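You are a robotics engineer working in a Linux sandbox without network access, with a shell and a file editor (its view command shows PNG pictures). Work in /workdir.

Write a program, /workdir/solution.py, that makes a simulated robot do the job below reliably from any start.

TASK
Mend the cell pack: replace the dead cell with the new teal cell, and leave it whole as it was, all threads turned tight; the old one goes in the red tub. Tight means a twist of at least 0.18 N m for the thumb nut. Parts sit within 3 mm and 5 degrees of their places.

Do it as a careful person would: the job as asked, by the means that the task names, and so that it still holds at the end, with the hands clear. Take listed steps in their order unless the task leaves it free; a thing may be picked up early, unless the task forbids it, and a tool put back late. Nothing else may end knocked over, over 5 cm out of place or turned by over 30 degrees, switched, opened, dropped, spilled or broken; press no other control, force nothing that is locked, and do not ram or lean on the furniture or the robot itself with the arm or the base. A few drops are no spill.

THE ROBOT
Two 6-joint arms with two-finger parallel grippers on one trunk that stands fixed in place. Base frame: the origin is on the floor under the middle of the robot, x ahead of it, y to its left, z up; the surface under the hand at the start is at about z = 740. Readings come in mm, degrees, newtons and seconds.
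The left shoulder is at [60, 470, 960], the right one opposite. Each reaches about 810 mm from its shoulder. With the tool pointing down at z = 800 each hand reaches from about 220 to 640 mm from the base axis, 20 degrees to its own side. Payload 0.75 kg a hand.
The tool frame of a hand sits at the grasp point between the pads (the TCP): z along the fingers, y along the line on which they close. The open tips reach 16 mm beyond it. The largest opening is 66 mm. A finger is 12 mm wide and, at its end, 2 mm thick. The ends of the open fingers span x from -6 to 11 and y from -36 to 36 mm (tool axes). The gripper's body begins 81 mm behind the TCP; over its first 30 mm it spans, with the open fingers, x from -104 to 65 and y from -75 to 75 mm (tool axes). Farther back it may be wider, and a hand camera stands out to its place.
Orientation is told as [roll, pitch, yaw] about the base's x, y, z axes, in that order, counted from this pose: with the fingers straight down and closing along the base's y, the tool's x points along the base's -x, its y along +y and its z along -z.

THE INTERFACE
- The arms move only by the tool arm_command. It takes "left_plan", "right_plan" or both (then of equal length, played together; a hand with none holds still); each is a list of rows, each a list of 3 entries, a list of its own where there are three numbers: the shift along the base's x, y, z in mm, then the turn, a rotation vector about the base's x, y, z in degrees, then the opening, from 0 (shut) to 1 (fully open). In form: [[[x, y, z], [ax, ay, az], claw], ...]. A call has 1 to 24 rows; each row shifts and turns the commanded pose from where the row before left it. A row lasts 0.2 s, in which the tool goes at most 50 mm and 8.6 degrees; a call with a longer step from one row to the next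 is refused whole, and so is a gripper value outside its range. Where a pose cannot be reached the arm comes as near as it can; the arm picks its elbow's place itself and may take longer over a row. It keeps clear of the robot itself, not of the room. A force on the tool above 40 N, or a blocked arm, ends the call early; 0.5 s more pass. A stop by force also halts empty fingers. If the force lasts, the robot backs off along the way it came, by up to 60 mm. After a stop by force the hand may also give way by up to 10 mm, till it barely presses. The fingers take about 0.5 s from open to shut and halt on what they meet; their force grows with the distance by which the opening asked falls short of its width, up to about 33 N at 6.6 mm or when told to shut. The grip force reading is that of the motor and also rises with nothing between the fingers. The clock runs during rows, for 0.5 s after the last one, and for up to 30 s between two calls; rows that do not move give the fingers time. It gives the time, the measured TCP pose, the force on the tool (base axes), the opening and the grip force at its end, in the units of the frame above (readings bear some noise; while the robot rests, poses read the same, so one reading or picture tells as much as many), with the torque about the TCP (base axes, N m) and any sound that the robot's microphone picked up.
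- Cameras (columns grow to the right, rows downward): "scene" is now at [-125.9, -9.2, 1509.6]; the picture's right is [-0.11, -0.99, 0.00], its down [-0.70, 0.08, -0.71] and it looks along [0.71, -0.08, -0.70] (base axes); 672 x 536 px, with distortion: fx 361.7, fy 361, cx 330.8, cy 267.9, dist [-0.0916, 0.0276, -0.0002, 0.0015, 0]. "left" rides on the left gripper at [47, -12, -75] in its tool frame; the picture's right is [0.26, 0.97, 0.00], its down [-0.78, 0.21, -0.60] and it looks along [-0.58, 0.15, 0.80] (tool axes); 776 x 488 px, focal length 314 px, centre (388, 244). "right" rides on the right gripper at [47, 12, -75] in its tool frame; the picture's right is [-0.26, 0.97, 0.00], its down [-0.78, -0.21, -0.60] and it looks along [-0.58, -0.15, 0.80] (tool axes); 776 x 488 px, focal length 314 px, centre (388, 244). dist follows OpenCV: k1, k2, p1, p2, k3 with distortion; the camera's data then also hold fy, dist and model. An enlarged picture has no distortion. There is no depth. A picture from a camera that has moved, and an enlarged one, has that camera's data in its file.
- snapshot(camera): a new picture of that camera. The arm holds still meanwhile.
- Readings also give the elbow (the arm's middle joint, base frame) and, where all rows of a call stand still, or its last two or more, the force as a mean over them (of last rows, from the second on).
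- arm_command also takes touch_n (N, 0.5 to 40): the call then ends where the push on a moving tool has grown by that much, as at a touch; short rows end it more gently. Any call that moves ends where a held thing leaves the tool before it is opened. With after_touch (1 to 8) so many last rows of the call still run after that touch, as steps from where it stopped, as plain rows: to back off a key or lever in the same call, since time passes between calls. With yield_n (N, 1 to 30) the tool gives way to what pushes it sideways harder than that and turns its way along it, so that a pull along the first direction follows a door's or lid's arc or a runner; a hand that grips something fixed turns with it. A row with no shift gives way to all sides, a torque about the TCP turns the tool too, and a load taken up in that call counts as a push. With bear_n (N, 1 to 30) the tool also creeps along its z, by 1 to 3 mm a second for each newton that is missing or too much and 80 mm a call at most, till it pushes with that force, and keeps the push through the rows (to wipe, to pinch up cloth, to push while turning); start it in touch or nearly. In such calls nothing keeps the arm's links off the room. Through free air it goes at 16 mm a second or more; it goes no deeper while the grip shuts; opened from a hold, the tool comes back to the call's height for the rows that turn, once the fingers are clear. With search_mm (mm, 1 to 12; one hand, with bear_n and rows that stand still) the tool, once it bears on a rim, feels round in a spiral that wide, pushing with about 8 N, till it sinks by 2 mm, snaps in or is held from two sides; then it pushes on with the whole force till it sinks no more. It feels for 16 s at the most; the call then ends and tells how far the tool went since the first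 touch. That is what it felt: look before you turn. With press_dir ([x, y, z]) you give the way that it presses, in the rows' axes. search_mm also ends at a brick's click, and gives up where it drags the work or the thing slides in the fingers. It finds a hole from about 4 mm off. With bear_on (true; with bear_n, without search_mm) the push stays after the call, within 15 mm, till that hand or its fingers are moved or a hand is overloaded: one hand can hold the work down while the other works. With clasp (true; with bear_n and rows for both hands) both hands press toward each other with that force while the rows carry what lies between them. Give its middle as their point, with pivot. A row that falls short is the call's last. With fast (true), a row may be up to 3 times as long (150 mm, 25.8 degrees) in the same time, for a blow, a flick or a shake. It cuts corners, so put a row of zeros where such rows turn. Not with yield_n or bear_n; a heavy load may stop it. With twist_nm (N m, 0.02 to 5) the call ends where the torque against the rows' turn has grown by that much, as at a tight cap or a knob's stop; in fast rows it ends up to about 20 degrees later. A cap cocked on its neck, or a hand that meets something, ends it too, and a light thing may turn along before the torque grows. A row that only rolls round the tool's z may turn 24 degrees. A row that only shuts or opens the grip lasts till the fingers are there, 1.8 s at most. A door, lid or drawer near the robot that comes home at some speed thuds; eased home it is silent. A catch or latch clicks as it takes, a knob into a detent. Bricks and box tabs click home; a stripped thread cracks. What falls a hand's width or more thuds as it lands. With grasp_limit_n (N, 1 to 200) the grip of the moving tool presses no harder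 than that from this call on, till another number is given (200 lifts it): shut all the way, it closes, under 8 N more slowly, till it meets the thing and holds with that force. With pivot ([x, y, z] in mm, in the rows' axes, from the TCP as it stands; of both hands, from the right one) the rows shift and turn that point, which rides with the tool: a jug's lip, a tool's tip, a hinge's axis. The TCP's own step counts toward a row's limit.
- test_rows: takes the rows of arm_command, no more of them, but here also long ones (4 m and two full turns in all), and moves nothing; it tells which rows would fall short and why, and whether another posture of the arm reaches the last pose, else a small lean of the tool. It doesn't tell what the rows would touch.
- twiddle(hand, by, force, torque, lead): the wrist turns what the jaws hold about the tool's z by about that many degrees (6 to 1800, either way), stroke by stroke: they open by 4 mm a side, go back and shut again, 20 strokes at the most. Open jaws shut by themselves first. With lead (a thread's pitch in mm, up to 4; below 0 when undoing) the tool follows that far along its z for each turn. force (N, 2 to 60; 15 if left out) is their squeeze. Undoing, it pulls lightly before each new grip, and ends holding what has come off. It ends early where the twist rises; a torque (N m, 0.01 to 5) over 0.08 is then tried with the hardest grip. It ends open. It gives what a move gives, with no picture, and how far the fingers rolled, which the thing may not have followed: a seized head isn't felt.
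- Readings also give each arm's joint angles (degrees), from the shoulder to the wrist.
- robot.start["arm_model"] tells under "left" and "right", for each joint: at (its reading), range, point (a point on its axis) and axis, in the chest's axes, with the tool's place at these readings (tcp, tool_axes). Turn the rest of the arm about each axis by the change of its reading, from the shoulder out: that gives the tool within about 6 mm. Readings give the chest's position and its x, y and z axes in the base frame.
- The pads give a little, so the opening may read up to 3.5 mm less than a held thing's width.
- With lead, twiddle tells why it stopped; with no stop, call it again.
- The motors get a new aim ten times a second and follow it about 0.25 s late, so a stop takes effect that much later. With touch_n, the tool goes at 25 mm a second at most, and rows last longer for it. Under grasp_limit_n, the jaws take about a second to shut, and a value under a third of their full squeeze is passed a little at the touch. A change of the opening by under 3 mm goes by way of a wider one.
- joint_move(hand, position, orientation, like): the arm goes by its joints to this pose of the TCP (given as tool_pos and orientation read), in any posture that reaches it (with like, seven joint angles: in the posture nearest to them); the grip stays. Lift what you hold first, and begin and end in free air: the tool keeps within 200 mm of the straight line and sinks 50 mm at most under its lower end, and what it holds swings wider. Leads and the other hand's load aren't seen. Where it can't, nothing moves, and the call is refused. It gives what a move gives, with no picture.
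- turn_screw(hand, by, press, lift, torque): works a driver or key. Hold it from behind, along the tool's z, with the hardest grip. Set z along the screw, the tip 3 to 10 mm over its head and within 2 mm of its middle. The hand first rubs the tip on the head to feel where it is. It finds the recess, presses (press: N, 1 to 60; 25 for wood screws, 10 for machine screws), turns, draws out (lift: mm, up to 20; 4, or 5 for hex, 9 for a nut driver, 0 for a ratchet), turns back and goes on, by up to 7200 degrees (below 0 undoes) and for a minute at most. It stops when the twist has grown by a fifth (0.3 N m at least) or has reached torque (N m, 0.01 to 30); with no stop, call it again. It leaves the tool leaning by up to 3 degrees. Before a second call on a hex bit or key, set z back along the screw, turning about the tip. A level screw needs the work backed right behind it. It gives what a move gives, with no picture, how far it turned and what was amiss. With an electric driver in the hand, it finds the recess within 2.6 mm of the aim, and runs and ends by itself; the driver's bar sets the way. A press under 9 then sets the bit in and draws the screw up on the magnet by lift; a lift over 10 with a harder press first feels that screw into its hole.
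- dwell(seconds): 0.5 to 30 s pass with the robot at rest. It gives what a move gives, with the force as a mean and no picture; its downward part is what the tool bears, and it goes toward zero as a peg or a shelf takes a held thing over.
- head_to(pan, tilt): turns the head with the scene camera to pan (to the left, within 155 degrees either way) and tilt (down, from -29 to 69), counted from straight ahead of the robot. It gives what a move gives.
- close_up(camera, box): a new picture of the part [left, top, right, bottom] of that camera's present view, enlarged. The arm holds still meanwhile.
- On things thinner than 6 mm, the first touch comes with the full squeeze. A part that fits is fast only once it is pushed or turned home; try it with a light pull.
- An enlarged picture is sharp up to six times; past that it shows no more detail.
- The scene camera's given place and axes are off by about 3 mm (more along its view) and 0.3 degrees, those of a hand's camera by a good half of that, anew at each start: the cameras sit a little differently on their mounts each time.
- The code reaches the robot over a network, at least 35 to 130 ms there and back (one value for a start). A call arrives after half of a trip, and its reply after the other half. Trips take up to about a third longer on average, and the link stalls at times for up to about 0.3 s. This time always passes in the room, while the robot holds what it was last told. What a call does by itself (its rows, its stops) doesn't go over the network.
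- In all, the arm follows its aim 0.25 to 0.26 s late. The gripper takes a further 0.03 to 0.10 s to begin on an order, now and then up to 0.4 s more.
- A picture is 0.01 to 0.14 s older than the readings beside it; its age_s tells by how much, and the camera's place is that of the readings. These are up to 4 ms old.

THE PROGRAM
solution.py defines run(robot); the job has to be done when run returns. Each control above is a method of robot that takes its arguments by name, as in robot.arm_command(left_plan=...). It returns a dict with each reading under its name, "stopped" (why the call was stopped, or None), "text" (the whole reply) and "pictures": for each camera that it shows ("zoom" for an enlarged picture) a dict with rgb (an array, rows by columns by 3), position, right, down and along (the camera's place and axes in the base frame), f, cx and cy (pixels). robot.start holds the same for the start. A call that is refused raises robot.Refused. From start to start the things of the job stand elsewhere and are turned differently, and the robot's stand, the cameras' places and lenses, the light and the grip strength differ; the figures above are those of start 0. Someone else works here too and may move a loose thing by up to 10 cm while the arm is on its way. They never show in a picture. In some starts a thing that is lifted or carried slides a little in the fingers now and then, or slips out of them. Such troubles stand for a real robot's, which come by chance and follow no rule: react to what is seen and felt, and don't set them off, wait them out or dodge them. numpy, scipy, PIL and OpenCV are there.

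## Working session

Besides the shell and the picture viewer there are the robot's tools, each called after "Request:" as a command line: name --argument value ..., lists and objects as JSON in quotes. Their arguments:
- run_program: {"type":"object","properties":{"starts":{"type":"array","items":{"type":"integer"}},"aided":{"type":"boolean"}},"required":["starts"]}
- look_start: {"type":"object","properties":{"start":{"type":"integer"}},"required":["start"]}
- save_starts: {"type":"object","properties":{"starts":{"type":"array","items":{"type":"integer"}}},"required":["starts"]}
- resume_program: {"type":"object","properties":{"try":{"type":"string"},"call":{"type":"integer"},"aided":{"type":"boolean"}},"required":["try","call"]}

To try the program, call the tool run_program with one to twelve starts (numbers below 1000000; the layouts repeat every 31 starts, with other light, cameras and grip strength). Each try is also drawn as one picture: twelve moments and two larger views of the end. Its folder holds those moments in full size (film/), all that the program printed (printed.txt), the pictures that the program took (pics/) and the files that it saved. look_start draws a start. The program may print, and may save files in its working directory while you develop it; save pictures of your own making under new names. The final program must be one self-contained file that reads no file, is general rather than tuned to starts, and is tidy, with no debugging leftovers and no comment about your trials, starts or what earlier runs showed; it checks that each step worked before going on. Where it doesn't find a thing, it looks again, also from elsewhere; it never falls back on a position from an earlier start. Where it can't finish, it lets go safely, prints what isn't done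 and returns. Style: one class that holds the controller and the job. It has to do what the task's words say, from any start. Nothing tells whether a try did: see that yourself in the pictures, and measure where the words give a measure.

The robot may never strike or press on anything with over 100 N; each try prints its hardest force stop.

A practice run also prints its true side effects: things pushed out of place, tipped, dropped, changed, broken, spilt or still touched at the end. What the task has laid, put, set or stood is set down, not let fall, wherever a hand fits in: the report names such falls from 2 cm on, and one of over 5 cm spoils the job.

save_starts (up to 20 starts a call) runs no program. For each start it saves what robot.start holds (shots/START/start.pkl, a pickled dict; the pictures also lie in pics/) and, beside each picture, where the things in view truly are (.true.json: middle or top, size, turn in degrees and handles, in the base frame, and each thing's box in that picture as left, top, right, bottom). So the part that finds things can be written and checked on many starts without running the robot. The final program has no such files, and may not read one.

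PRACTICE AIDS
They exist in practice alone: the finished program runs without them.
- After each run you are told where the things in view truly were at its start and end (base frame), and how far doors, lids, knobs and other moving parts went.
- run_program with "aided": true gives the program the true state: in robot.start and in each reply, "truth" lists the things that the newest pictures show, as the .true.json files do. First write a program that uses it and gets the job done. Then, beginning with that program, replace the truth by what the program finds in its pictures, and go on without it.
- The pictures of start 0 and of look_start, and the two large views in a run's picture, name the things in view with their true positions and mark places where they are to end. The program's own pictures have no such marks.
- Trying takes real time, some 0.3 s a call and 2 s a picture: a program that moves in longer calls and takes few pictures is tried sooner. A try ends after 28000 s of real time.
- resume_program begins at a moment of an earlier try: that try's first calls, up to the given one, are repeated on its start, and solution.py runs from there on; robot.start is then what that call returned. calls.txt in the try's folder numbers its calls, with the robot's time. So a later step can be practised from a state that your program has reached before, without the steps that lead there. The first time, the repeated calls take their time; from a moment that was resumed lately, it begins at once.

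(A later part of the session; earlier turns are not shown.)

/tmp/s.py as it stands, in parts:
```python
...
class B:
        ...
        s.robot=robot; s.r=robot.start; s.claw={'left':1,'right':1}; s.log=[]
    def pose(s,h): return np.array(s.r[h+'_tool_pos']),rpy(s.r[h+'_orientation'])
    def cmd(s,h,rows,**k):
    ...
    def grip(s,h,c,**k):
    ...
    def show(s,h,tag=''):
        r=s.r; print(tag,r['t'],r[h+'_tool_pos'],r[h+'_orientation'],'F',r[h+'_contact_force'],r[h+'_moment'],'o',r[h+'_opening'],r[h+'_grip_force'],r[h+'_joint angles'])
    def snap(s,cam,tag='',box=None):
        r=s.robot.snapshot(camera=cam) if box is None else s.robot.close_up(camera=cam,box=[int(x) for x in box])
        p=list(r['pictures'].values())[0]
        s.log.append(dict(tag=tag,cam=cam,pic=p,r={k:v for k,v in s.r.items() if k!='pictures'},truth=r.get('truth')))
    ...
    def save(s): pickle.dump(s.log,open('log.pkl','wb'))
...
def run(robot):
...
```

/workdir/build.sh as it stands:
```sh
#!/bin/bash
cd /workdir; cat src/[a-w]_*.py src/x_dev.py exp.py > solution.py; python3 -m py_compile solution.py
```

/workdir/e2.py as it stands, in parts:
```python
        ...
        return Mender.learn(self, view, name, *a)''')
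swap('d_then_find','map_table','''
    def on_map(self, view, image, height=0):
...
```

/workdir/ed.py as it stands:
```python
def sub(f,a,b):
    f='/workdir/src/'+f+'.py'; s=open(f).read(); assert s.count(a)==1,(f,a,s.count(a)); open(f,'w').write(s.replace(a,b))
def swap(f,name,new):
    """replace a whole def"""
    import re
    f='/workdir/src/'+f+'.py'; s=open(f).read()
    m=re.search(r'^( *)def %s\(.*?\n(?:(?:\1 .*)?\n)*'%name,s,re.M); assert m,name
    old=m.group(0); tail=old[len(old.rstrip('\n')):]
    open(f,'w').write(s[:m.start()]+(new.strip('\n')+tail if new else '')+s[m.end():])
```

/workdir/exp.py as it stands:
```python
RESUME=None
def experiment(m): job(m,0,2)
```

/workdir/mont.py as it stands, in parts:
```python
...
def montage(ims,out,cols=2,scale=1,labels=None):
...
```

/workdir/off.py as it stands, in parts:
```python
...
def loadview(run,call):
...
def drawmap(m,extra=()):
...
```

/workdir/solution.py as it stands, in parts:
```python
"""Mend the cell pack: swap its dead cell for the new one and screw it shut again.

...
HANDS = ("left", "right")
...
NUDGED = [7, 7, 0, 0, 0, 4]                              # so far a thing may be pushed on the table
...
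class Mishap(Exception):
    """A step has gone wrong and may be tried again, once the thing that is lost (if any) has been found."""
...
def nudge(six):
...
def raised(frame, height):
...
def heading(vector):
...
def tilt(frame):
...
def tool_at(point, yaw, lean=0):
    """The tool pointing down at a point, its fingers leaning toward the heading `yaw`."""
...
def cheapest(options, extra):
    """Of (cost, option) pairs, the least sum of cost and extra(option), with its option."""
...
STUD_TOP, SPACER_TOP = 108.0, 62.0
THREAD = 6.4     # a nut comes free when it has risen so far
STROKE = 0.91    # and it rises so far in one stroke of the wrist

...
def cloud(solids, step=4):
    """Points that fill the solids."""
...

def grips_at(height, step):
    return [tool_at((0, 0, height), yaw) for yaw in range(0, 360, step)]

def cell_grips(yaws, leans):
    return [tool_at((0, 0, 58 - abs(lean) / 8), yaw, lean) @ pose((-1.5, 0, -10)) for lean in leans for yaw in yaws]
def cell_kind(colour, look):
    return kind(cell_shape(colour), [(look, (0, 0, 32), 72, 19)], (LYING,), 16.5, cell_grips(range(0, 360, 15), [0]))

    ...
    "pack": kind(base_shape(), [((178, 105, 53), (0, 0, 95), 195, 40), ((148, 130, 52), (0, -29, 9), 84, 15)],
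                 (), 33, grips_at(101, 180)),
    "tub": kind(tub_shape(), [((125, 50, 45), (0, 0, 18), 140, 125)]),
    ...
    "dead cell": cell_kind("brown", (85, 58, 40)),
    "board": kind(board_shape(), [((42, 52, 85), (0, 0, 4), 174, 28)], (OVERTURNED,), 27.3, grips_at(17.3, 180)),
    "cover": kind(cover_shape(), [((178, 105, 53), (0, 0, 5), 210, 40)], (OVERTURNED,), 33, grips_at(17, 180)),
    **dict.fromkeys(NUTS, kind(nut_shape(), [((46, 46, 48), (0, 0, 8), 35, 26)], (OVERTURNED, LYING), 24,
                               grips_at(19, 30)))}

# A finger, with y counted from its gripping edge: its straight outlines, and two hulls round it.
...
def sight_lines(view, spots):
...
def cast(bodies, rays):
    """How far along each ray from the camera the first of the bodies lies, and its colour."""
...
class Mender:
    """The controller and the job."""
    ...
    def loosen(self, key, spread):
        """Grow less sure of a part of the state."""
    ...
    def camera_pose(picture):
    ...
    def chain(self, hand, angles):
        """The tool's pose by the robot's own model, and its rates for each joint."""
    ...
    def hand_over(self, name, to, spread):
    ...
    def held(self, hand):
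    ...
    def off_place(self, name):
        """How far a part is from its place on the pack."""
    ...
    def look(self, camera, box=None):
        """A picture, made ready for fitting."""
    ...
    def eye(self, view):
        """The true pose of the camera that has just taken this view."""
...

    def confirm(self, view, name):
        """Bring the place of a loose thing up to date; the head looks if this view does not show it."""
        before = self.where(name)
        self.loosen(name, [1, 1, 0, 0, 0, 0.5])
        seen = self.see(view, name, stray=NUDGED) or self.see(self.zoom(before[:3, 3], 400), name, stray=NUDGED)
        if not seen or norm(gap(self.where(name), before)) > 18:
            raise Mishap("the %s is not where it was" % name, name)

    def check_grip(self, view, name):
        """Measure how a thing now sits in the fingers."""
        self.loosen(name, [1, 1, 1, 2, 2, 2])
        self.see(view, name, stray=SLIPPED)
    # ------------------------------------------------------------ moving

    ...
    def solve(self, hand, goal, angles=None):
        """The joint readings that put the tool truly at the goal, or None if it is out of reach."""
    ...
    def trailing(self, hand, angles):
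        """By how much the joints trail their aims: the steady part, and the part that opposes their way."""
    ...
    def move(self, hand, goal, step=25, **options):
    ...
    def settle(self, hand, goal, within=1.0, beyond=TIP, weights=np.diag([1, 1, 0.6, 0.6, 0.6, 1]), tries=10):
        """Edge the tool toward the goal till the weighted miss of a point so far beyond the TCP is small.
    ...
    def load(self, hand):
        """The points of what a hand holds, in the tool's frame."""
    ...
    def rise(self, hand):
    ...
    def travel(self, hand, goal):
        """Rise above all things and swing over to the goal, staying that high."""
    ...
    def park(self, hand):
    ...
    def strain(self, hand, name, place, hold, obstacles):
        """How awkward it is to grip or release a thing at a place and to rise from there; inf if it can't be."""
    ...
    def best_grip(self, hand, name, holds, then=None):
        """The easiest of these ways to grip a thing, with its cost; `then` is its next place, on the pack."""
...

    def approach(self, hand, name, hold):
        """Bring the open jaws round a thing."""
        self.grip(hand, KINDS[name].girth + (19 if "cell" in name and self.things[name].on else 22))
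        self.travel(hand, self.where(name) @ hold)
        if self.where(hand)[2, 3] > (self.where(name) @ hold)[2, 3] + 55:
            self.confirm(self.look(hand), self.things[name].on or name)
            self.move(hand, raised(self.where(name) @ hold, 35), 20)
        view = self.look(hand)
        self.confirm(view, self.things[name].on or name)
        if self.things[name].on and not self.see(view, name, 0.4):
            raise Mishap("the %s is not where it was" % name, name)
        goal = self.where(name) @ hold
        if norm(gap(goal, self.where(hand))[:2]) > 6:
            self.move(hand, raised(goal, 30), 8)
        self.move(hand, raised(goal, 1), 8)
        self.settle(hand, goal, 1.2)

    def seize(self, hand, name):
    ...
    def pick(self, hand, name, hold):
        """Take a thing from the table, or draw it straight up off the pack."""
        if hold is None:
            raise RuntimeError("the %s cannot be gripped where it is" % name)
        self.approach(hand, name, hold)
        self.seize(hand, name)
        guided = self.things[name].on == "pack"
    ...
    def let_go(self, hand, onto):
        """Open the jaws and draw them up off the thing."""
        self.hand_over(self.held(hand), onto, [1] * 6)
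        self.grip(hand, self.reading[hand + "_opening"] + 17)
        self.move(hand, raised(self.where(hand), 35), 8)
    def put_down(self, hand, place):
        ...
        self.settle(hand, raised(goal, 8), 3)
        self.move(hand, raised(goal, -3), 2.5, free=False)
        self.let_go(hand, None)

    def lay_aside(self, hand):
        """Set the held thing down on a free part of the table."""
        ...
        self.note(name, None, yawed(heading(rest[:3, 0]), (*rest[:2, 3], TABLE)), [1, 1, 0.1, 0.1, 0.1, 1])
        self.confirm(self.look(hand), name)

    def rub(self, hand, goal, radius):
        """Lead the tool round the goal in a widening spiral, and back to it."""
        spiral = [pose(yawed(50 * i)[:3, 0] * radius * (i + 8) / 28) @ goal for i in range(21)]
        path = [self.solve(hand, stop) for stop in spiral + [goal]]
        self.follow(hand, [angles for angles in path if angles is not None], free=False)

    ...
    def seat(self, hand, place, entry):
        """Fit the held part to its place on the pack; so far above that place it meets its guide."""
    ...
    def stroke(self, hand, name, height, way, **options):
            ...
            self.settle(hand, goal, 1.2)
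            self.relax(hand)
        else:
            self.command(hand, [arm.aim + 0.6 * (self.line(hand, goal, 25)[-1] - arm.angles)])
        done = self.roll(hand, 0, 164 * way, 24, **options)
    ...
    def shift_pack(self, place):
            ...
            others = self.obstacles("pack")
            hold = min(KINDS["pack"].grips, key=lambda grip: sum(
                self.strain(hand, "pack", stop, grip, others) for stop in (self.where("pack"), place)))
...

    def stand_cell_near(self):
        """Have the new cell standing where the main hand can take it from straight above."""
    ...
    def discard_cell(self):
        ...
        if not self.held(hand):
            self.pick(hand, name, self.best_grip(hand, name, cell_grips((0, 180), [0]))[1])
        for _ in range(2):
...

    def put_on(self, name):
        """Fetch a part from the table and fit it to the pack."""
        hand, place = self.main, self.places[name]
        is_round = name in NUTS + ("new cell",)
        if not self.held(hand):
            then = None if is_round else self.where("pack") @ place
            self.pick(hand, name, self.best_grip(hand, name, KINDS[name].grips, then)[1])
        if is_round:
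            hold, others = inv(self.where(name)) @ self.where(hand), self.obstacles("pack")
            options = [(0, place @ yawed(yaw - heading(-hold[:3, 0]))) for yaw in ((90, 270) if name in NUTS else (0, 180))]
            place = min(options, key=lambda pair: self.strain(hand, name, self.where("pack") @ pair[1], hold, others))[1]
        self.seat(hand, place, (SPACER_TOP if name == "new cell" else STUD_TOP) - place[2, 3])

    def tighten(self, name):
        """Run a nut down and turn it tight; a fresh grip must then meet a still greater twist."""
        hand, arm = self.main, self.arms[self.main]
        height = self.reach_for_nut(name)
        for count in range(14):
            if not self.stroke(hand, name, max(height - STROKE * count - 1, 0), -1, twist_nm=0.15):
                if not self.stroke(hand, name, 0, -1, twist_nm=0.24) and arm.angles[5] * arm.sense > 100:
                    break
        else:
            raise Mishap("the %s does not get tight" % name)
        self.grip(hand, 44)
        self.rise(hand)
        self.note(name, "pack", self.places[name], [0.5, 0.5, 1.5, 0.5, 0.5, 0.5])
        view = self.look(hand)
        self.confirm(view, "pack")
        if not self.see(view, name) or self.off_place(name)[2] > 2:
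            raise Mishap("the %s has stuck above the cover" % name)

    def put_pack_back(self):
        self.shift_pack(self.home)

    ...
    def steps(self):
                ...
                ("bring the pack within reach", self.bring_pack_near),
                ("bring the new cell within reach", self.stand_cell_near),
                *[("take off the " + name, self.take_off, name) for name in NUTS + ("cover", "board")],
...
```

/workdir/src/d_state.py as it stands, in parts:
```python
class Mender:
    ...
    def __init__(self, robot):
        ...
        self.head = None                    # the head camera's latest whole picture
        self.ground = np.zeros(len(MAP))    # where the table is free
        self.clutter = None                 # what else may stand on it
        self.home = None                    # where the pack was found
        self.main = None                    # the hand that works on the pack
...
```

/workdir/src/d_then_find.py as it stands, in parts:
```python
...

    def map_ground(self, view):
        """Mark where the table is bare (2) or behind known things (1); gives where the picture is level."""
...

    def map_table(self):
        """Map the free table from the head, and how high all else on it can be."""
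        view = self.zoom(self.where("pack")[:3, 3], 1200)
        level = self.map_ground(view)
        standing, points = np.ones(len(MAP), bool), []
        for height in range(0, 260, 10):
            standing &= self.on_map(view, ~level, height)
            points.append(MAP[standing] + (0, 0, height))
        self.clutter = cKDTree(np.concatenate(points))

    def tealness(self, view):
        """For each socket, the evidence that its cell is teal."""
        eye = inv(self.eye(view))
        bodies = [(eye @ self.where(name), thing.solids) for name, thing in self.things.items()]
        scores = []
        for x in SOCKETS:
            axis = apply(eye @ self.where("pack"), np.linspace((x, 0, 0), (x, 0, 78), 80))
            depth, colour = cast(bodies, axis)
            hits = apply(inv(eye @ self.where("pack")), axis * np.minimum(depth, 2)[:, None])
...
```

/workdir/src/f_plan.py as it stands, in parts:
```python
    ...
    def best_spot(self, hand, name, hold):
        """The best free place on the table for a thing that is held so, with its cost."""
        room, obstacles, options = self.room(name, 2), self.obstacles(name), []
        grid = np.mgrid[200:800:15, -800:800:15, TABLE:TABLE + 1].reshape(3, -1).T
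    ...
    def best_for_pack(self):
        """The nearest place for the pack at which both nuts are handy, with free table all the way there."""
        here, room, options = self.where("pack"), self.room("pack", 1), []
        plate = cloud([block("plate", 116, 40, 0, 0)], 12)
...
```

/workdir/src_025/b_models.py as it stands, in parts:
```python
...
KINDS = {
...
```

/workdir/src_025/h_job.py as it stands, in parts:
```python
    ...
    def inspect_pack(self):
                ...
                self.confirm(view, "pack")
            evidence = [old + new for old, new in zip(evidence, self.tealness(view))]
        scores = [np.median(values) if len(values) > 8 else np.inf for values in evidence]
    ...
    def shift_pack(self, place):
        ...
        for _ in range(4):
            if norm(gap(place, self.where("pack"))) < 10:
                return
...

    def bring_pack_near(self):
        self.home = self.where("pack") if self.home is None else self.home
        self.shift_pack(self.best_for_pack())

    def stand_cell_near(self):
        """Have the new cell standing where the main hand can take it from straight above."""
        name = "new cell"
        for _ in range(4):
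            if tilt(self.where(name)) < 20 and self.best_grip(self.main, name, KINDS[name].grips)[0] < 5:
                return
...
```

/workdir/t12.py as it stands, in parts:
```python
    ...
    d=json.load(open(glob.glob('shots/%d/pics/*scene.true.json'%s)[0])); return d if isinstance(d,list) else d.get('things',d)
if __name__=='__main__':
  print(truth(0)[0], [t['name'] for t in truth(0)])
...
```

View /tmp/a.png

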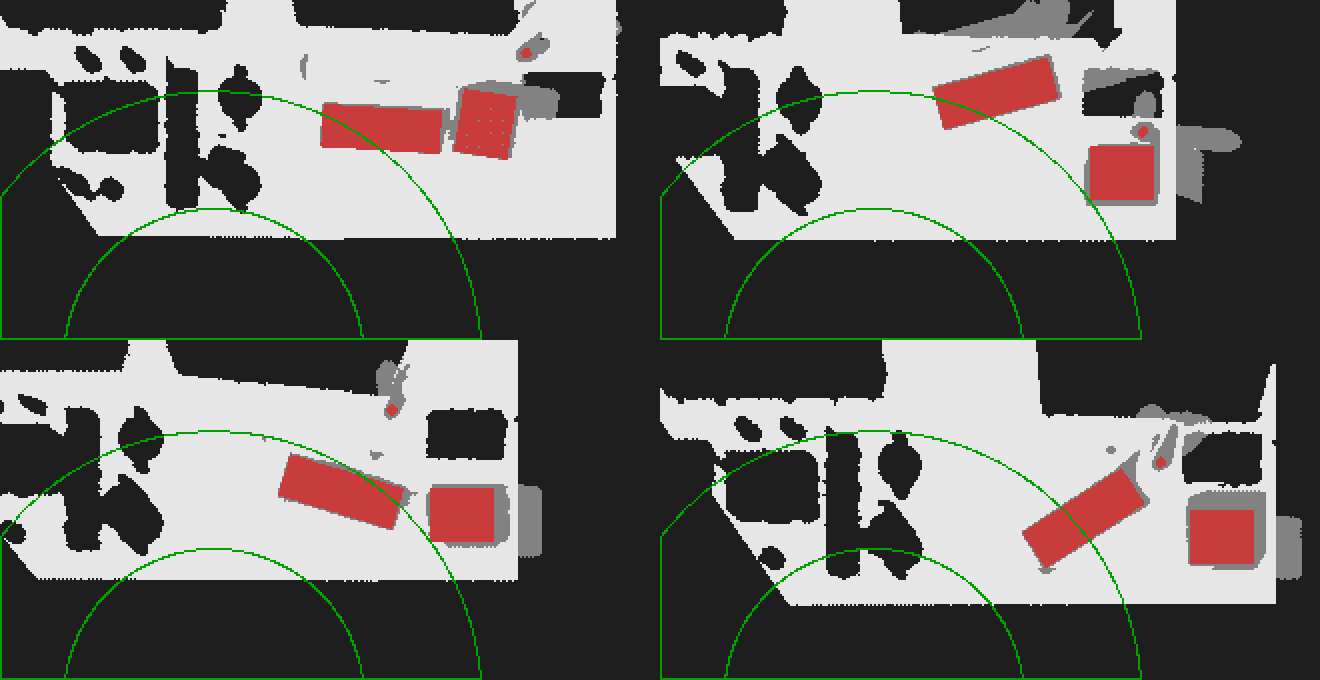

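```bash
cd /workdir && cat > e3.py <<'E'
from ed import *
swap('d_then_find','map_ground','''
    def bare_table(self, view):
        """Where a picture shows bare table or known things, where it shows known things, and where it is even."""
        logs = np.log(view.smooth + 10)
        even = morph(logs.mean(2), cv2.MORPH_GRADIENT, 1) < 0.07
        known = morph(self.covered(view), cv2.MORPH_DILATE, 4) > 0
        around = (norm(MAP - self.where("pack")[:3, 3], axis=1) < 170) & self.on_map(view, even & ~known)
        tones = cv2.GaussianBlur(logs - np.median(self.on_map(view, logs)[around], 0), (0, 0), 1)
        bare = even & (norm(tones - tones.mean(2, keepdims=True), axis=2) < 0.065) & (tones.mean(2) > -0.6)
        return larger(morph(~larger(~(bare | known), 90), cv2.MORPH_OPEN, 2), 3000), known, even
''')
swap('d_then_find','map_table','''
    def map_table(self):
        """Map from the head where the table is free or hidden, and how high all else on it can be."""
        view = self.zoom(self.where("pack")[:3, 3], 1200)
        bare, known, even = self.bare_table(view)
        self.ground = self.on_map(view, bare)
        self.unseen = self.on_map(view, known) & (self.obstacles().query(MAP, distance_upper_bound=15)[0] > 14)
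        level = bare | larger(morph(~larger(~even, 90), cv2.MORPH_OPEN, 10), 5000)
        standing, points = np.ones(len(MAP), bool), []
        for height in range(0, 260, 10):
            standing &= self.on_map(view, ~level, height)
            points.append(MAP[standing] + (0, 0, height))
        self.clutter = cKDTree(np.concatenate(points))

    def map_hidden(self, view):
        bare, known, _ = self.bare_table(view)
        self.unseen &= ~self.on_map(view, bare & ~known)
''')
sub('d_state',"        self.ground = np.zeros(len(MAP))    # where the table is free\n        self.clutter = None                 # what else may stand on it\n",
"        self.ground = self.unseen = None    # where the table is free, and where it lies hidden\n        self.clutter = None                 # what else may stand on it\n        self.reserved = {}                  # the places kept free for the long parts\n")
swap('f_plan','room','''
    def room(self, name):
        """A function that tells how far points are from all but the table that is free for this thing."""
        free = self.ground.reshape(MAP_SHAPE) & (morph(self.unseen.reshape(MAP_SHAPE), cv2.MORPH_OPEN, 2) == 0)
        free = np.pad(free[1:-1, 1:-1], 1)

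        def squares(points):
            index = np.clip(((points - MAP[0])[..., :2] / MAP_STEP).round(), 0, np.array(MAP_SHAPE) - 1)
            return index[..., 0].astype(int), index[..., 1].astype(int)

        kept = [apply(place, KINDS[other].points) for other, place in self.reserved.items() if other != name]
        free[squares(np.concatenate(kept + [self.obstacles(name).data]))] = False
        distance = MAP_STEP * cv2.distanceTransform(free.astype(np.uint8), cv2.DIST_L2, 5)
        return lambda points: distance[squares(points)]
''')
sub('f_plan','self.room(name, 2)','self.room(name)'); sub('f_plan','self.room("pack", 1)','self.room("pack")')
sub('h_job','''            evidence = [old''','''            self.map_hidden(view)
            evidence = [old''')
swap('h_job','bring_pack_near','''
    def bring_pack_near(self):
        self.home = self.where("pack") if self.home is None else self.home
        self.reserved = {}
        self.shift_pack(self.best_for_pack())
        for name in ("cover", "board"):
            place = self.best_spot(self.main, name, KINDS[name].grips[0])[1]
            self.reserved.update({} if place is None else {name: place})
''')
sub('h_job','self.where("pack"))) < 10:','self.where("pack"))) < 18:')
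E
python3 e3.py; cat > t22.py <<'E'
from t12 import *
from PIL import Image
import time
fs=[]
for s in S:
    m,v=loadview((19,s),5); T=truth(s); g=lambda n:[t for t in T if t['name']==n]
    b=g('cell pack base')[0]; c=max(g('teal cell'),key=lambda t:norm(np.array(t['centre'])-b['centre'])); tub=g('reject tub')[0]
    for n,t in (('pack',b),('tub',tub),('new cell',c)):
        m.note(n,None,yawed(t['yaw'],t['centre'][:2]+[TABLE]),[.1]*6)
        if n=='pack':
            m.note('cells','pack',pose((0,0,13)),[.1]*6,row_shape(SOCKETS)); 
            for k,p in m.places.items(): m.note(k,'pack',p,[.1]*6)
            m.see(v,'pack',.3)
    m.zoom=lambda *a:v; m.reserved={}; m.main='left'; m.map_table(); m.unseen[:]=0; t0=time.time()
    P=m.best_for_pack(); out=[s,gap(P,m.where('pack'))[[0,1,5]]]; m.note('pack',None,P,[1]*6)
    for n in ('cover','board','new cell')+NUTS:
        cost,p=m.best_spot('left',n,KINDS[n].grips[0]); out.append('%s %.1f r%.0f'%(n,cost,0 if p is None else m.reach(p[:3,3])))
        if p is not None: m.reserved[n]=p
    print(*out,'%.1fs'%(time.time()-t0))
    Image.fromarray(drawmap(m,m.reserved.items())).save('/tmp/m%d.png'%s); fs.append('/tmp/m%d.png'%s)
montage(fs,'/tmp/a.png',4,1.0)
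E
python3 t22.py
```

```text
Traceback (most recent call last):
  File "/workdir/t22.py", line 12, in <module>
    for k,p in m.places.items(): m.note(k,'pack',p,[.1]*6)
               ^^^^^^^^
AttributeError: 'Mender' object has no attribute 'places'
```

View /tmp/a.png

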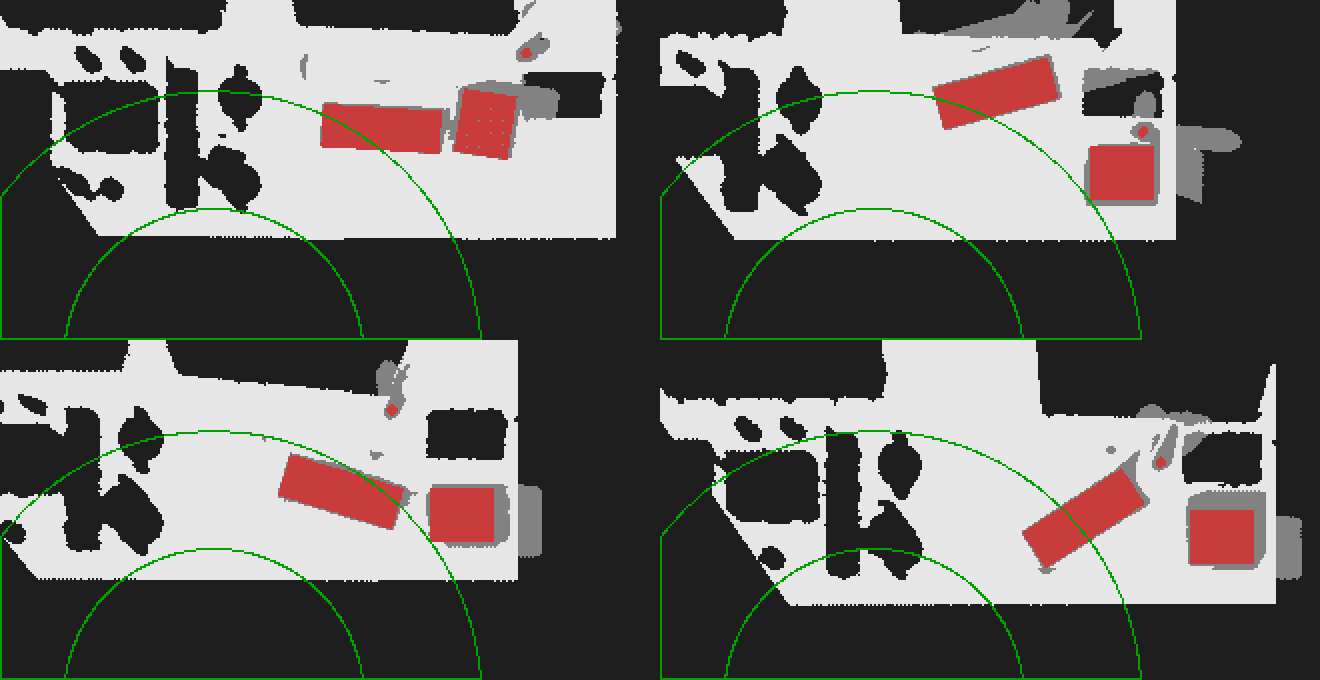

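```bash
cd /workdir && sed -i "s/    m,v=loadview((19,s),5); T=/    m,v=loadview((19,s),5); m=Mender(SimpleNamespace(start=pickle.load(open('shots\/%d\/start.pkl'%s,'rb')))); T=/" t22.py && python3 t22.py
```

```text
0 [-70.00  70.00   0.00] cover 1.2 r506 board 4.3 r521 new cell 0.3 r394 first nut 2.5 r393 second nut 2.8 r347 6.5s
1 [-100.00   70.00    0.00] cover 0.4 r388 board 0.6 r470 new cell 0.6 r503 first nut 0.6 r458 second nut 0.8 r460 2.8s
2 [-60.00  70.00   0.00] cover 0.6 r397 board 1.1 r384 new cell 0.3 r385 first nut 0.8 r497 second nut 0.9 r397 3.2s
8 [-60.00  60.00   0.00] cover 0.3 r415 board 0.5 r466 new cell 0.6 r506 first nut 0.8 r495 second nut 0.8 r485 3.0s
13 [-70.00  40.00   0.00] cover 0.5 r498 board 0.5 r414 new cell 0.4 r488 first nut 1.4 r380 second nut 2.1 r518 3.5s
14 [-30.00  30.00   0.00] cover 0.8 r440 board 1.3 r398 new cell 0.7 r473 first nut 1.9 r528 second nut 2.2 r384 6.7s
17 [-30.00  40.00   0.00] cover 0.6 r393 board 0.9 r399 new cell 0.3 r403 first nut 0.9 r398 second nut 1.0 r516 4.9s
18 [-60.00  30.00   0.00] cover 1.3 r418 board 6.8 r539 new cell 1.1 r364 first nut 1.9 r383 second nut 2.4 r365 2.9s
22 [ 0.00  0.00  0.00] cover 0.5 r448 board 2.3 r425 new cell 0.3 r439 first nut 0.9 r385 second nut 1.0 r499 4.8s
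24 [-100.00   60.00    0.00] cover 0.3 r480 board 0.4 r456 new cell 0.5 r485 first nut 0.5 r470 second nut 0.8 r440 2.9s
29 [-50.00 110.00   0.00] cover 0.3 r480 board 1.0 r487 new cell 0.3 r444 first nut 0.4 r495 second nut 2.3 r535 2.7s
30 [ 0.00  0.00  0.00] cover 0.4 r419 board 0.5 r467 new cell 0.5 r383 first nut 0.5 r395 second nut 0.6 r455 3.4s
```

View /tmp/a.png

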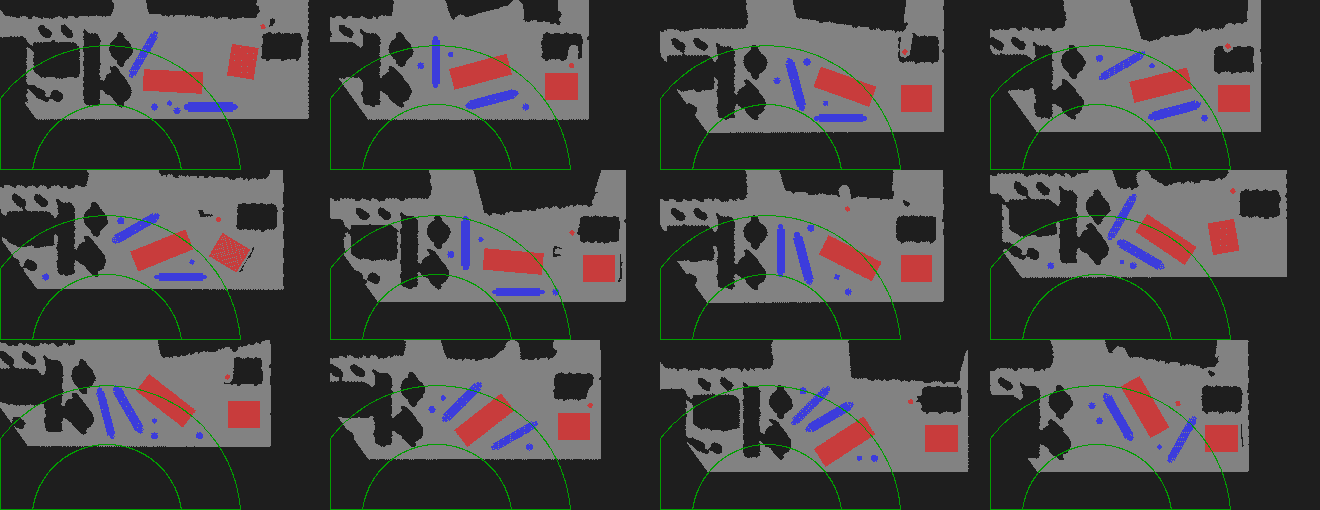

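```bash
cd /workdir && cat > e4.py <<'E'
from ed import *
# ---- kinds
swap('b_models','kind','''
def kind(solids, patches, rests=(), girth=0.0, pinch=0.0, step=180):
    """A kind of thing: the patches that give it away (colour, middle, length, width), the other ways in
    which it can come to rest, and its width in the jaws, which close at a height and at every step round it."""
    points = cloud(solids)
    rests = [pose(turn=turn) for turn in ((0, 0, 0),) + rests]
    return SimpleNamespace(solids=solids, points=points, patches=patches, girth=girth, pinch=pinch, step=step,
                           rests=[raised(rest, -apply(rest, points)[:, 2].min()) for rest in rests])
''')
swap('b_models','grips_at','''
def grips(name, leans=(0,), step=None):
    """The tool's poses, in a thing's frame, that grip it with the fingers leaning by these angles."""
    pinch = KINDS[name].pinch
    slope = -1 / 8 if "cell" in name else 1 / 30
    return [tool_at((0, 0, pinch + slope * abs(lean)), yaw, lean) @ pose((-1.5 * ("cell" in name), 0, -10))
            for lean in leans for yaw in range(0, 360, step or KINDS[name].step)]
''')
swap('b_models','cell_grips','')
sub('b_models',"16.5, cell_grips(range(0, 360, 15), [0]))","16.5, 58, 15)")
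sub('b_models',"33, grips_at(101, 180))","33, 91)")
sub('b_models',"27.3, grips_at(17.3, 180))","27.3, 7.3)")
sub('b_models',"33, grips_at(17, 180))","33, 7.5)")
sub('b_models',"24,\n                               grips_at(19, 30)))}","24, 9, 30))}")
import re
for f in ('g_handle','h_job'):
    p='src/%s.py'%f; s=open(p).read()
    s=s.replace('KINDS[name].grips','grips(name)').replace('KINDS["pack"].grips','grips("pack")')
    open(p,'w').write(s)
sub('g_handle','''        self.move(hand, raised(goal, -3), 2.5, free=False)
        self.let_go''','''        self.move(hand, raised(goal, -3), 2.5, free=False)
        self.let_go''')
sub('g_handle','''        self.hand_over(self.held(hand), onto, [1] * 6)
''','''        self.relax(hand)
        self.hand_over(self.held(hand), onto, [1] * 6)
''')
sub('g_handle','''        view = self.look(hand)
        self.confirm(view, "pack")
        if not self.see(view, name, 0.4) or height() > (8 if name in NUTS else 2):
            raise Mishap("the %s has not gone home" % name)
''','''        self.confirm(self.look(hand), name)
        if not self.is_seated(name):
            raise Mishap("the %s has not gone home" % name)

    def is_seated(self, name):
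        return self.things[name].on == "pack" and norm(self.off_place(name)[:3]) < (8.5 if name in NUTS else 2.5)
''')
swap('g_handle','approach','''
    def approach(self, hand, name, hold):
        """Bring the open jaws round a thing."""
        if hold is None:
            raise RuntimeError("the %s cannot be gripped where it is" % name)
        self.grip(hand, KINDS[name].girth + (19 if "cell" in name and self.things[name].on else 22))
        self.travel(hand, self.where(name) @ hold)
        if self.where(hand)[2, 3] > (self.where(name) @ hold)[2, 3] + 55:
            self.confirm(self.look(hand), self.things[name].on or name)
            self.move(hand, raised(self.where(name) @ hold, 35), 20)
        self.confirm(self.look(hand), name)
        goal = self.where(name) @ hold
        if norm(gap(goal, self.where(hand))[:2]) > 6:
            self.move(hand, raised(goal, 30), 8)
        self.move(hand, raised(goal, 1), 8)
        self.settle(hand, goal, 1.2)
''')
sub('g_handle','''        if hold is None:
            raise RuntimeError("the %s cannot be gripped where it is" % name)
        self.approach(hand, name, hold)
''','''        self.approach(hand, name, hold)
''')
swap('d_then_find','confirm','''
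    def confirm(self, view, name):
        """Bring the place of a thing up to date; the head looks if this view does not show it."""
        before, stray, least = self.where(name), NUDGED, 0.5
        if self.things[name].on == "pack":
            self.confirm(view, "pack")
            before, stray, least = self.where(name), [1, 1, 4, 1, 2, 0], 0.4
        else:
            self.loosen(name, [1, 1, 0, 0, 0, 0.5])
        seen = self.see(view, name, least, stray) or self.see(self.zoom(before[:3, 3], 400), name, least, stray)
        if not seen or norm(gap(self.where(name), before)[:3]) > 18:
            raise Mishap("the %s is not where it was" % name, name)
''')
swap('h_job','stand_cell_near','''
    def make_handy(self, name):
        """Have a loose part upright on the table, where the main hand can take it from straight above."""
        for _ in range(4):
            for hand in HANDS:
                if self.held(hand):
                    self.lay_aside(hand)
                if hand != self.main:
                    self.park(hand)
            if tilt(self.where(name)) < 20 and self.best_grip(self.main, name, grips(name))[0] < 8:
                return
            options = []
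            for hand, lean in itertools.product(HANDS, range(-60, 61, 6)):
                cost, hold = self.best_grip(hand, name, grips(name, [lean]))
                options.append((cost + abs(lean) / 40 + 2 * (hand != self.main), (hand, hold)))
            options = [option for option in options if option[0] < np.inf]
            plan = cheapest(options, lambda option: self.best_spot(option[0], name, option[1])[0])[1]
            if plan is None:
                raise RuntimeError("the %s is out of reach" % name)
            hand, hold = plan
            if hand != self.main:
                self.park(self.main)
                self.calibrate(hand)
            self.pick(hand, name, hold)
        raise Mishap("the %s is still hard to get at" % name)
''')
sub('h_job','self.stand_cell_near),','self.make_handy, "new cell"),')
sub('h_job','cell_grips((0, 180), [0]))[1])','grips(name, step=180))[1])')
swap('h_job','put_on','''
    def put_on(self, name):
        """Fetch a part from the table and fit it to the pack."""
        hand, place = self.main, self.places[name]
        is_round = KINDS[name].step < 180
        if self.is_seated(name):
            return
        if self.things[name].on not in (hand, "pack"):
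            self.make_handy(name)
        if not self.held(hand):
            then = None if is_round else self.where("pack") @ place
            self.pick(hand, name, self.best_grip(hand, name, grips(name), then)[1])
        if is_round:
            hold, others = inv(self.where(name)) @ self.where(hand), self.obstacles("pack")
            yaws = np.array([0, 180]) + 90 * (name in NUTS) - heading(-hold[:3, 0])
            place = min((place @ yawed(yaw) for yaw in yaws),
                        key=lambda turned: self.strain(hand, name, self.where("pack") @ turned, hold, others))
        self.seat(hand, place, (SPACER_TOP if name == "new cell" else STUD_TOP) - place[2, 3])
''')
swap('h_job','tighten','''
    def tighten(self, name):
        """Run a nut down till it stiffens; a fresh grip must then soon meet the full twist."""
        hand, arm = self.main, self.arms[self.main]
        for twist in (0.15, TIGHT, TIGHT, TIGHT):
            height = self.reach_for_nut(name)
            strokes = 0
            while self.stroke(hand, name, max(height - STROKE * strokes - 1, 0), -1, twist_nm=twist):
                strokes += 1
                if strokes > 12:
                    raise Mishap("the %s does not take its thread" % name)
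            firm = twist == TIGHT and strokes == 0 and arm.angles[5] * arm.sense > 100
            self.grip(hand, 44)
            self.rise(hand)
            self.note(name, "pack", self.places[name], [0.5, 0.5, 1.5, 0.5, 0.5, 0.5])
            self.confirm(self.look(hand), name)
            if firm and self.off_place(name)[2] < 2:
                return
        raise Mishap("the %s does not get tight" % name)
''')
sub('b_models',"STROKE = 0.91 ","TIGHT = 0.24     # the twist, in N m, with which it is done up\nSTROKE = 0.91 ")
E
python3 e4.py; cat > mock.py <<'E'
"""crude stand-in for the robot, for smoke tests: python3 mock.py START [first last]"""
import sys,os,pickle,json,glob,numpy as np
exec(open('/workdir/solution.py').read())
class Mock:
    class Refused(Exception): pass
    def __init__(s,n):
        s.start=pickle.load(open('/workdir/shots/%d/start.pkl'%n,'rb')); s.w=w=Mender(s); s.t=0; s.n=0; s.hook=lambda s:None
        T=json.load(open(glob.glob('/workdir/shots/%d/pics/*scene*.true.json'%n)[0])); T=T if isinstance(T,list) else T['things']; g=lambda n:[t for t in T if t['name']==n]
        b=g('cell pack base')[0]; c=max(g('teal cell'),key=lambda t:norm(np.array(t['centre'])-b['centre'])); tub=g('reject tub')[0]
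        for k,t in (('pack',b),('tub',tub),('new cell',c)): w.note(k,None,yawed(t['yaw'],t['centre'][:2]+[TABLE]),[0]*6)
        w.places['dead cell']=pose((13,0,13))
        for k,p in w.places.items(): w.note(k,'pack',p,[0]*6)
        w.places['new cell']=pose((13,0,13))
        w.note('good','pack',pose((0,0,13)),[0]*6,row_shape(x for x in SOCKETS if x!=13))
        w.note('sign',None,pose((0,0,TABLE)),[0]*6,np.array([(0,780,-300,0,790,700,220,190,190,190),(0,-900,-2000,0,300,2000,.1,70,80,90),(0,380,520,0,600,900,30,90,120,60)]))
        s.cmd={h:raised(tool_at(s.start[h+'_tool_pos'],0),10) for h in HANDS}; s.open={h:66. for h in HANDS}; s.turns={k:0. for k in NUTS}; s.grip={h:None for h in HANDS}
        s.head=Mender.camera_pose(s.start['pictures']['scene'])
    def reply(s,stopped=None,**pics):
        s.n+=1; s.hook(s); r=dict(s.start,t=s.t,stopped=stopped,text='',pictures=pics)
        for h,a in s.w.arms.items():
            T=s.w.where(h); r[h+'_tool_pos']=T[:3,3]; r[h+'_orientation']=Rotation.from_matrix((T@pose(turn=(0,180,0)))[:3,:3]).as_euler('xyz',degrees=True)
            r[h+'_joint angles']=np.insert(a.angles,2,0); r[h+'_opening']=s.open[h]
        return r
    def release(s,h):
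        w=s.w; k=s.grip[h]; s.grip[h]=None
        if k is None or w.things[k].on!=h: return
        if k in w.places and norm(w.off_place(k)[:2])<3 and w.off_place(k)[2]<12:
            w.note(k,'pack',raised(w.places[k],6*(k in NUTS)),[0]*6); s.turns[k]=6.5
        else:
            T=w.where(k); rest=min(KINDS[k].rests,key=lambda r:abs(tilt(r)-tilt(T))); ax=2 if 45<tilt(rest)<135 else 0
            fall=apply(T,KINDS[k].points)[:,2].min()-TABLE
            if fall>15: print('MOCK fall',k,fall)
            w.note(k,None,yawed(heading(T[:3,ax]),(*T[:2,3],TABLE))@rest,[0]*6)
    def arm_command(s,twist_nm=None,fast=False,grasp_limit_n=None,**k):
        (key,rows),=k.items(); h=key[:-5]; w=s.w; a=w.arms[h]; assert 1<=len(rows)<=24
        for sh,tu,c in rows:
            assert norm(sh)<=50*(1+2*fast) and norm(tu)<=8.6*(1+2*fast) and 0<=c<=1,(sh,tu,c); json.dumps([sh,tu,c]); s.t+=.2
            if c*66>s.open[h]+.1: s.release(h)
            if not s.grip[h]:
                for k in KINDS:
                    if k in('tub','pack') or not c*66<KINDS[k].girth<s.open[h]: continue
                    p=apply(inv(w.where(h))@w.where(k),KINDS[k].points); p=p[(np.abs(p[:,0]-2)<6)&(p[:,2]<15.9)&(p[:,2]>-20)&(np.abs(p[:,1])<s.open[h]/2)]
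                    if len(p) and np.ptp(p[:,1])>KINDS[k].girth-6 and (not s.grip[h] or k!='board'):
                        s.grip[h]='pack' if k=='cover' and any(w.things[n].on=='pack' for n in NUTS) else k; g=KINDS[k].girth
                s.open[h]=g if s.grip[h] else c*66; k=s.grip[h]
                if k and not(k in NUTS and w.things[k].on=='pack'): w.hand_over(k,h,[0]*6)
            T=s.cmd[h]; T[:3,:3]=pose(turn=tu)[:3,:3]@T[:3,:3]; T[:3,3]+=sh
            q=w.solve(h,T)
            if q is None: print('MOCK unreachable'); continue
            st,sl=w.trailing(h,q); q=q-st; old=a.angles; z0=w.where(h)[2,3]; a.angles=np.clip(old,q-sl,q+sl); k=s.grip[h]
            if k in NUTS and w.things[k].on=='pack':
                s.turns[k]=min(s.turns[k]+(a.angles[5]-old[5])*a.sense/360,6.5); w.note(k,'pack',raised(w.places[k],max(s.turns[k],0)),[0]*6)
                if s.turns[k]<-.02 and twist_nm: s.turns[k]=0; s.cmd[h]=w.chain(h,a.angles+st)[0]@nudge([2,1,1,.3,.3,1.5]); return s.reply('the torque grew')
                if s.turns[k]>6.39 and w.where(h)[2,3]>z0+1 and not fast: w.hand_over(k,h,[0]*6)
        return s.reply()
    def head_to(s,pan,tilt):
        s.head=yawed(pan,s.head[:3,3])@pose(turn=(0,90+tilt,0))@yawed(-90); return s.reply()
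    def picture(s,cam,f,W,H):
        w=s.w; v=SimpleNamespace(f=f,centre=np.array([W,H])/2-.5); rays=sight_lines(v,np.indices((H,W)).reshape(2,-1).T[:,::-1])
        col=cast([(inv(cam)@w.where(k),t.solids) for k,t in w.things.items()],rays)[1]; col[~col.any(1)]=110
        return dict(rgb=cv2.GaussianBlur(col.reshape(H,W,3),(0,0),.6).astype(np.uint8),position=cam[:3,3],right=cam[:3,0],down=cam[:3,1],along=cam[:3,2],f=f,cx=W/2,cy=H/2)
    def snapshot(s,camera):
        return s.reply(**{camera:s.picture(s.head,361,672,536) if camera=='scene' else s.picture(s.w.where(camera)@s.w.arms[camera].mount,314,776,488)})
    def close_up(s,camera,box):
        d=np.r_[(np.array(box[:2])+box[2:])/2-(336,268),361]; R=np.eye(4); R[:3,:3]=Rotation.align_vectors([d/norm(d)],[[0,0,1]])[0].as_matrix()
        return s.reply(zoom=s.picture(s.head@R,norm(d)*672/(box[2]-box[0]),672,536))
if __name__=='__main__':
    import shutil; d='/tmp/mock%s'%sys.argv[1]; shutil.rmtree(d,ignore_errors=True); os.makedirs(d); os.chdir(d)
    r=Mock(int(sys.argv[1].split('_')[0]))
    if len(sys.argv)>2: exec(open('/workdir/'+sys.argv[2]).read())
    run(r); w=r.w
    print({k:(t.on,round(norm(w.off_place(k)[:3]),1)) for k,t in w.things.items() if k in w.places},(inv(w.where('tub'))@w.where('dead cell'))[:3,3],r.turns)
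E
echo 'RESUME=None
def experiment(m): job(m)' > exp.py; ./build.sh; nproc; export OMP_NUM_THREADS=1; time python3 mock.py 5; grep -vE "^  (fit|settle|roll)" /tmp/mock5/log.txt | cut -c1-140 | tail -30
```

```text
2
EXC RuntimeError('the new cell is nowhere to be seen')
{'new cell': (None, np.float64(189.5)), 'board': ('pack', np.float64(0.0)), 'cover': ('pack', np.float64(0.0)), 'first nut': ('pack', np.float64(0.0)), 'second nut': ('pack', np.float64(0.0)), 'dead cell': ('pack', np.float64(0.0))} [-230.5    39.42   13.  ] {'first nut': 0.0, 'second nut': 0.0}
  ! 29 arm_command None ['']
  ! 30 arm_command None ['']
  ! 31 arm_command None ['']
  ! 32 snapshot None ['']
  ! 33 arm_command None ['']
  ! 34 arm_command None ['']
  ! 35 arm_command None ['']
  ! 36 snapshot None ['']
  ! 37 arm_command None ['']
  ! 38 arm_command None ['']
  ! 39 snapshot None ['']
  ! 40 arm_command None ['']
  ! 41 arm_command None ['']
  ! 42 snapshot None ['']
  ! 43 arm_command None ['']
  ! 44 arm_command None ['']
  ! 45 arm_command None ['']
  ! 46 snapshot None ['']
  ! 47 arm_command None ['']
  ! 48 arm_command None ['']
Traceback (most recent call last):
  File "<string>", line 1662, in run
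  File "<string>", line 1667, in experiment
  File "<string>", line 1655, in job
  File "<string>", line 1547, in persist
  File "<string>", line 1363, in survey
  File "<string>", line 818, in find
RuntimeError: the new cell is nowhere to be seen
MARK end 48 t 66.0000000000004
cpu 26.748364625
real	0m27.296s
user	0m23.600s
sys	0m3.222s
```

```bash
cd /workdir && python3 - <<'E'
s=open('mock.py').read()
s=s.replace("col[~col.any(1)]=110\n","col[~col.any(1)]=110\n        for k,c in dict(teal=(42,105,97),brown=(85,58,40),orange=(180,102,48)).items(): col[(col==COLOUR[k]).all(1)]=c\n").replace("text=''","text='t:'")
open('mock.py','w').write(s)
E
export OMP_NUM_THREADS=1; time python3 mock.py 5; grep -vE "^  (fit|settle|roll)" /tmp/mock5/log.txt | cut -c1-140 | tail -22
```

```text
{'new cell': ('pack', np.float64(0.0)), 'board': ('pack', np.float64(0.0)), 'cover': ('pack', np.float64(0.0)), 'first nut': ('pack', np.float64(0.0)), 'second nut': ('pack', np.float64(0.0)), 'dead cell': (None, np.float64(253.4))} [22.69 29.91  9.  ] {'first nut': 0, 'second nut': 0, 'new cell': 6.5, 'board': 6.5, 'cover': 6.5}
  dip 251 [-0.31 -1.62 13.   -1.13  0.27] 0.1s
MARK 12 fit the first nut 256 t 329.19999999998987
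  approach 263 left first nut [575. 415. 760.] yaw -15 lean 0 [ 6. 48. 74.  0. 59. -9.] 2.2s
  seize 264 24 0.0 0.0s
  dip 273 [-0.02 -1.74  4.03 -0.27  1.68] 0.1s
MARK 13 tighten the first nut 277 t 346.3999999999889
  approach 281 left first nut [501. 307. 863.] yaw -16 lean 0 [20. 30. 86.  0. 65.  4.] 2.0s
  ! 308 arm_command the torque grew []
  approach 315 left first nut [501. 307. 856.] yaw -16 lean 0 [20. 30. 86. -0. 64.  4.] 2.0s
  ! 324 arm_command the torque grew []
MARK 14 fit the second nut 327 t 427.3999999999843
  approach 333 left second nut [440. 474. 760.] yaw 45 lean 0 [ -1.  28. 114.   0.  38.  44.] 1.6s
  seize 334 24 0.0 0.0s
  dip 343 [-0.82 -1.4   3.9  -0.59  1.05] 0.0s
MARK 15 tighten the second nut 347 t 444.3999999999833
  approach 351 left second nut [448. 122. 863.] yaw -46 lean 0 [42. 39. 69.  0. 72. -4.] 1.4s
  ! 377 arm_command the torque grew []
  approach 384 left second nut [448. 122. 857.] yaw -46 lean 0 [42. 40. 69. -0. 71. -4.] 1.4s
  ! 388 arm_command the torque grew []
MARK 16 put the pack back 391 t 521.5999999999816
MARK end 391 t 521.5999999999816
cpu 145.178943443
real	2m28.483s
user	2m13.244s
sys	0m11.996s
```

```bash
cd /workdir && python3 -c "
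from ed import *
sub('x_dev','''            s.n += 1
''','''            s.n += 1
            if s.n > 1100 or _time.process_time() > 450: raise TimeoutError('dev limit')
''')" && ./build.sh
```

```text
(no output)
```

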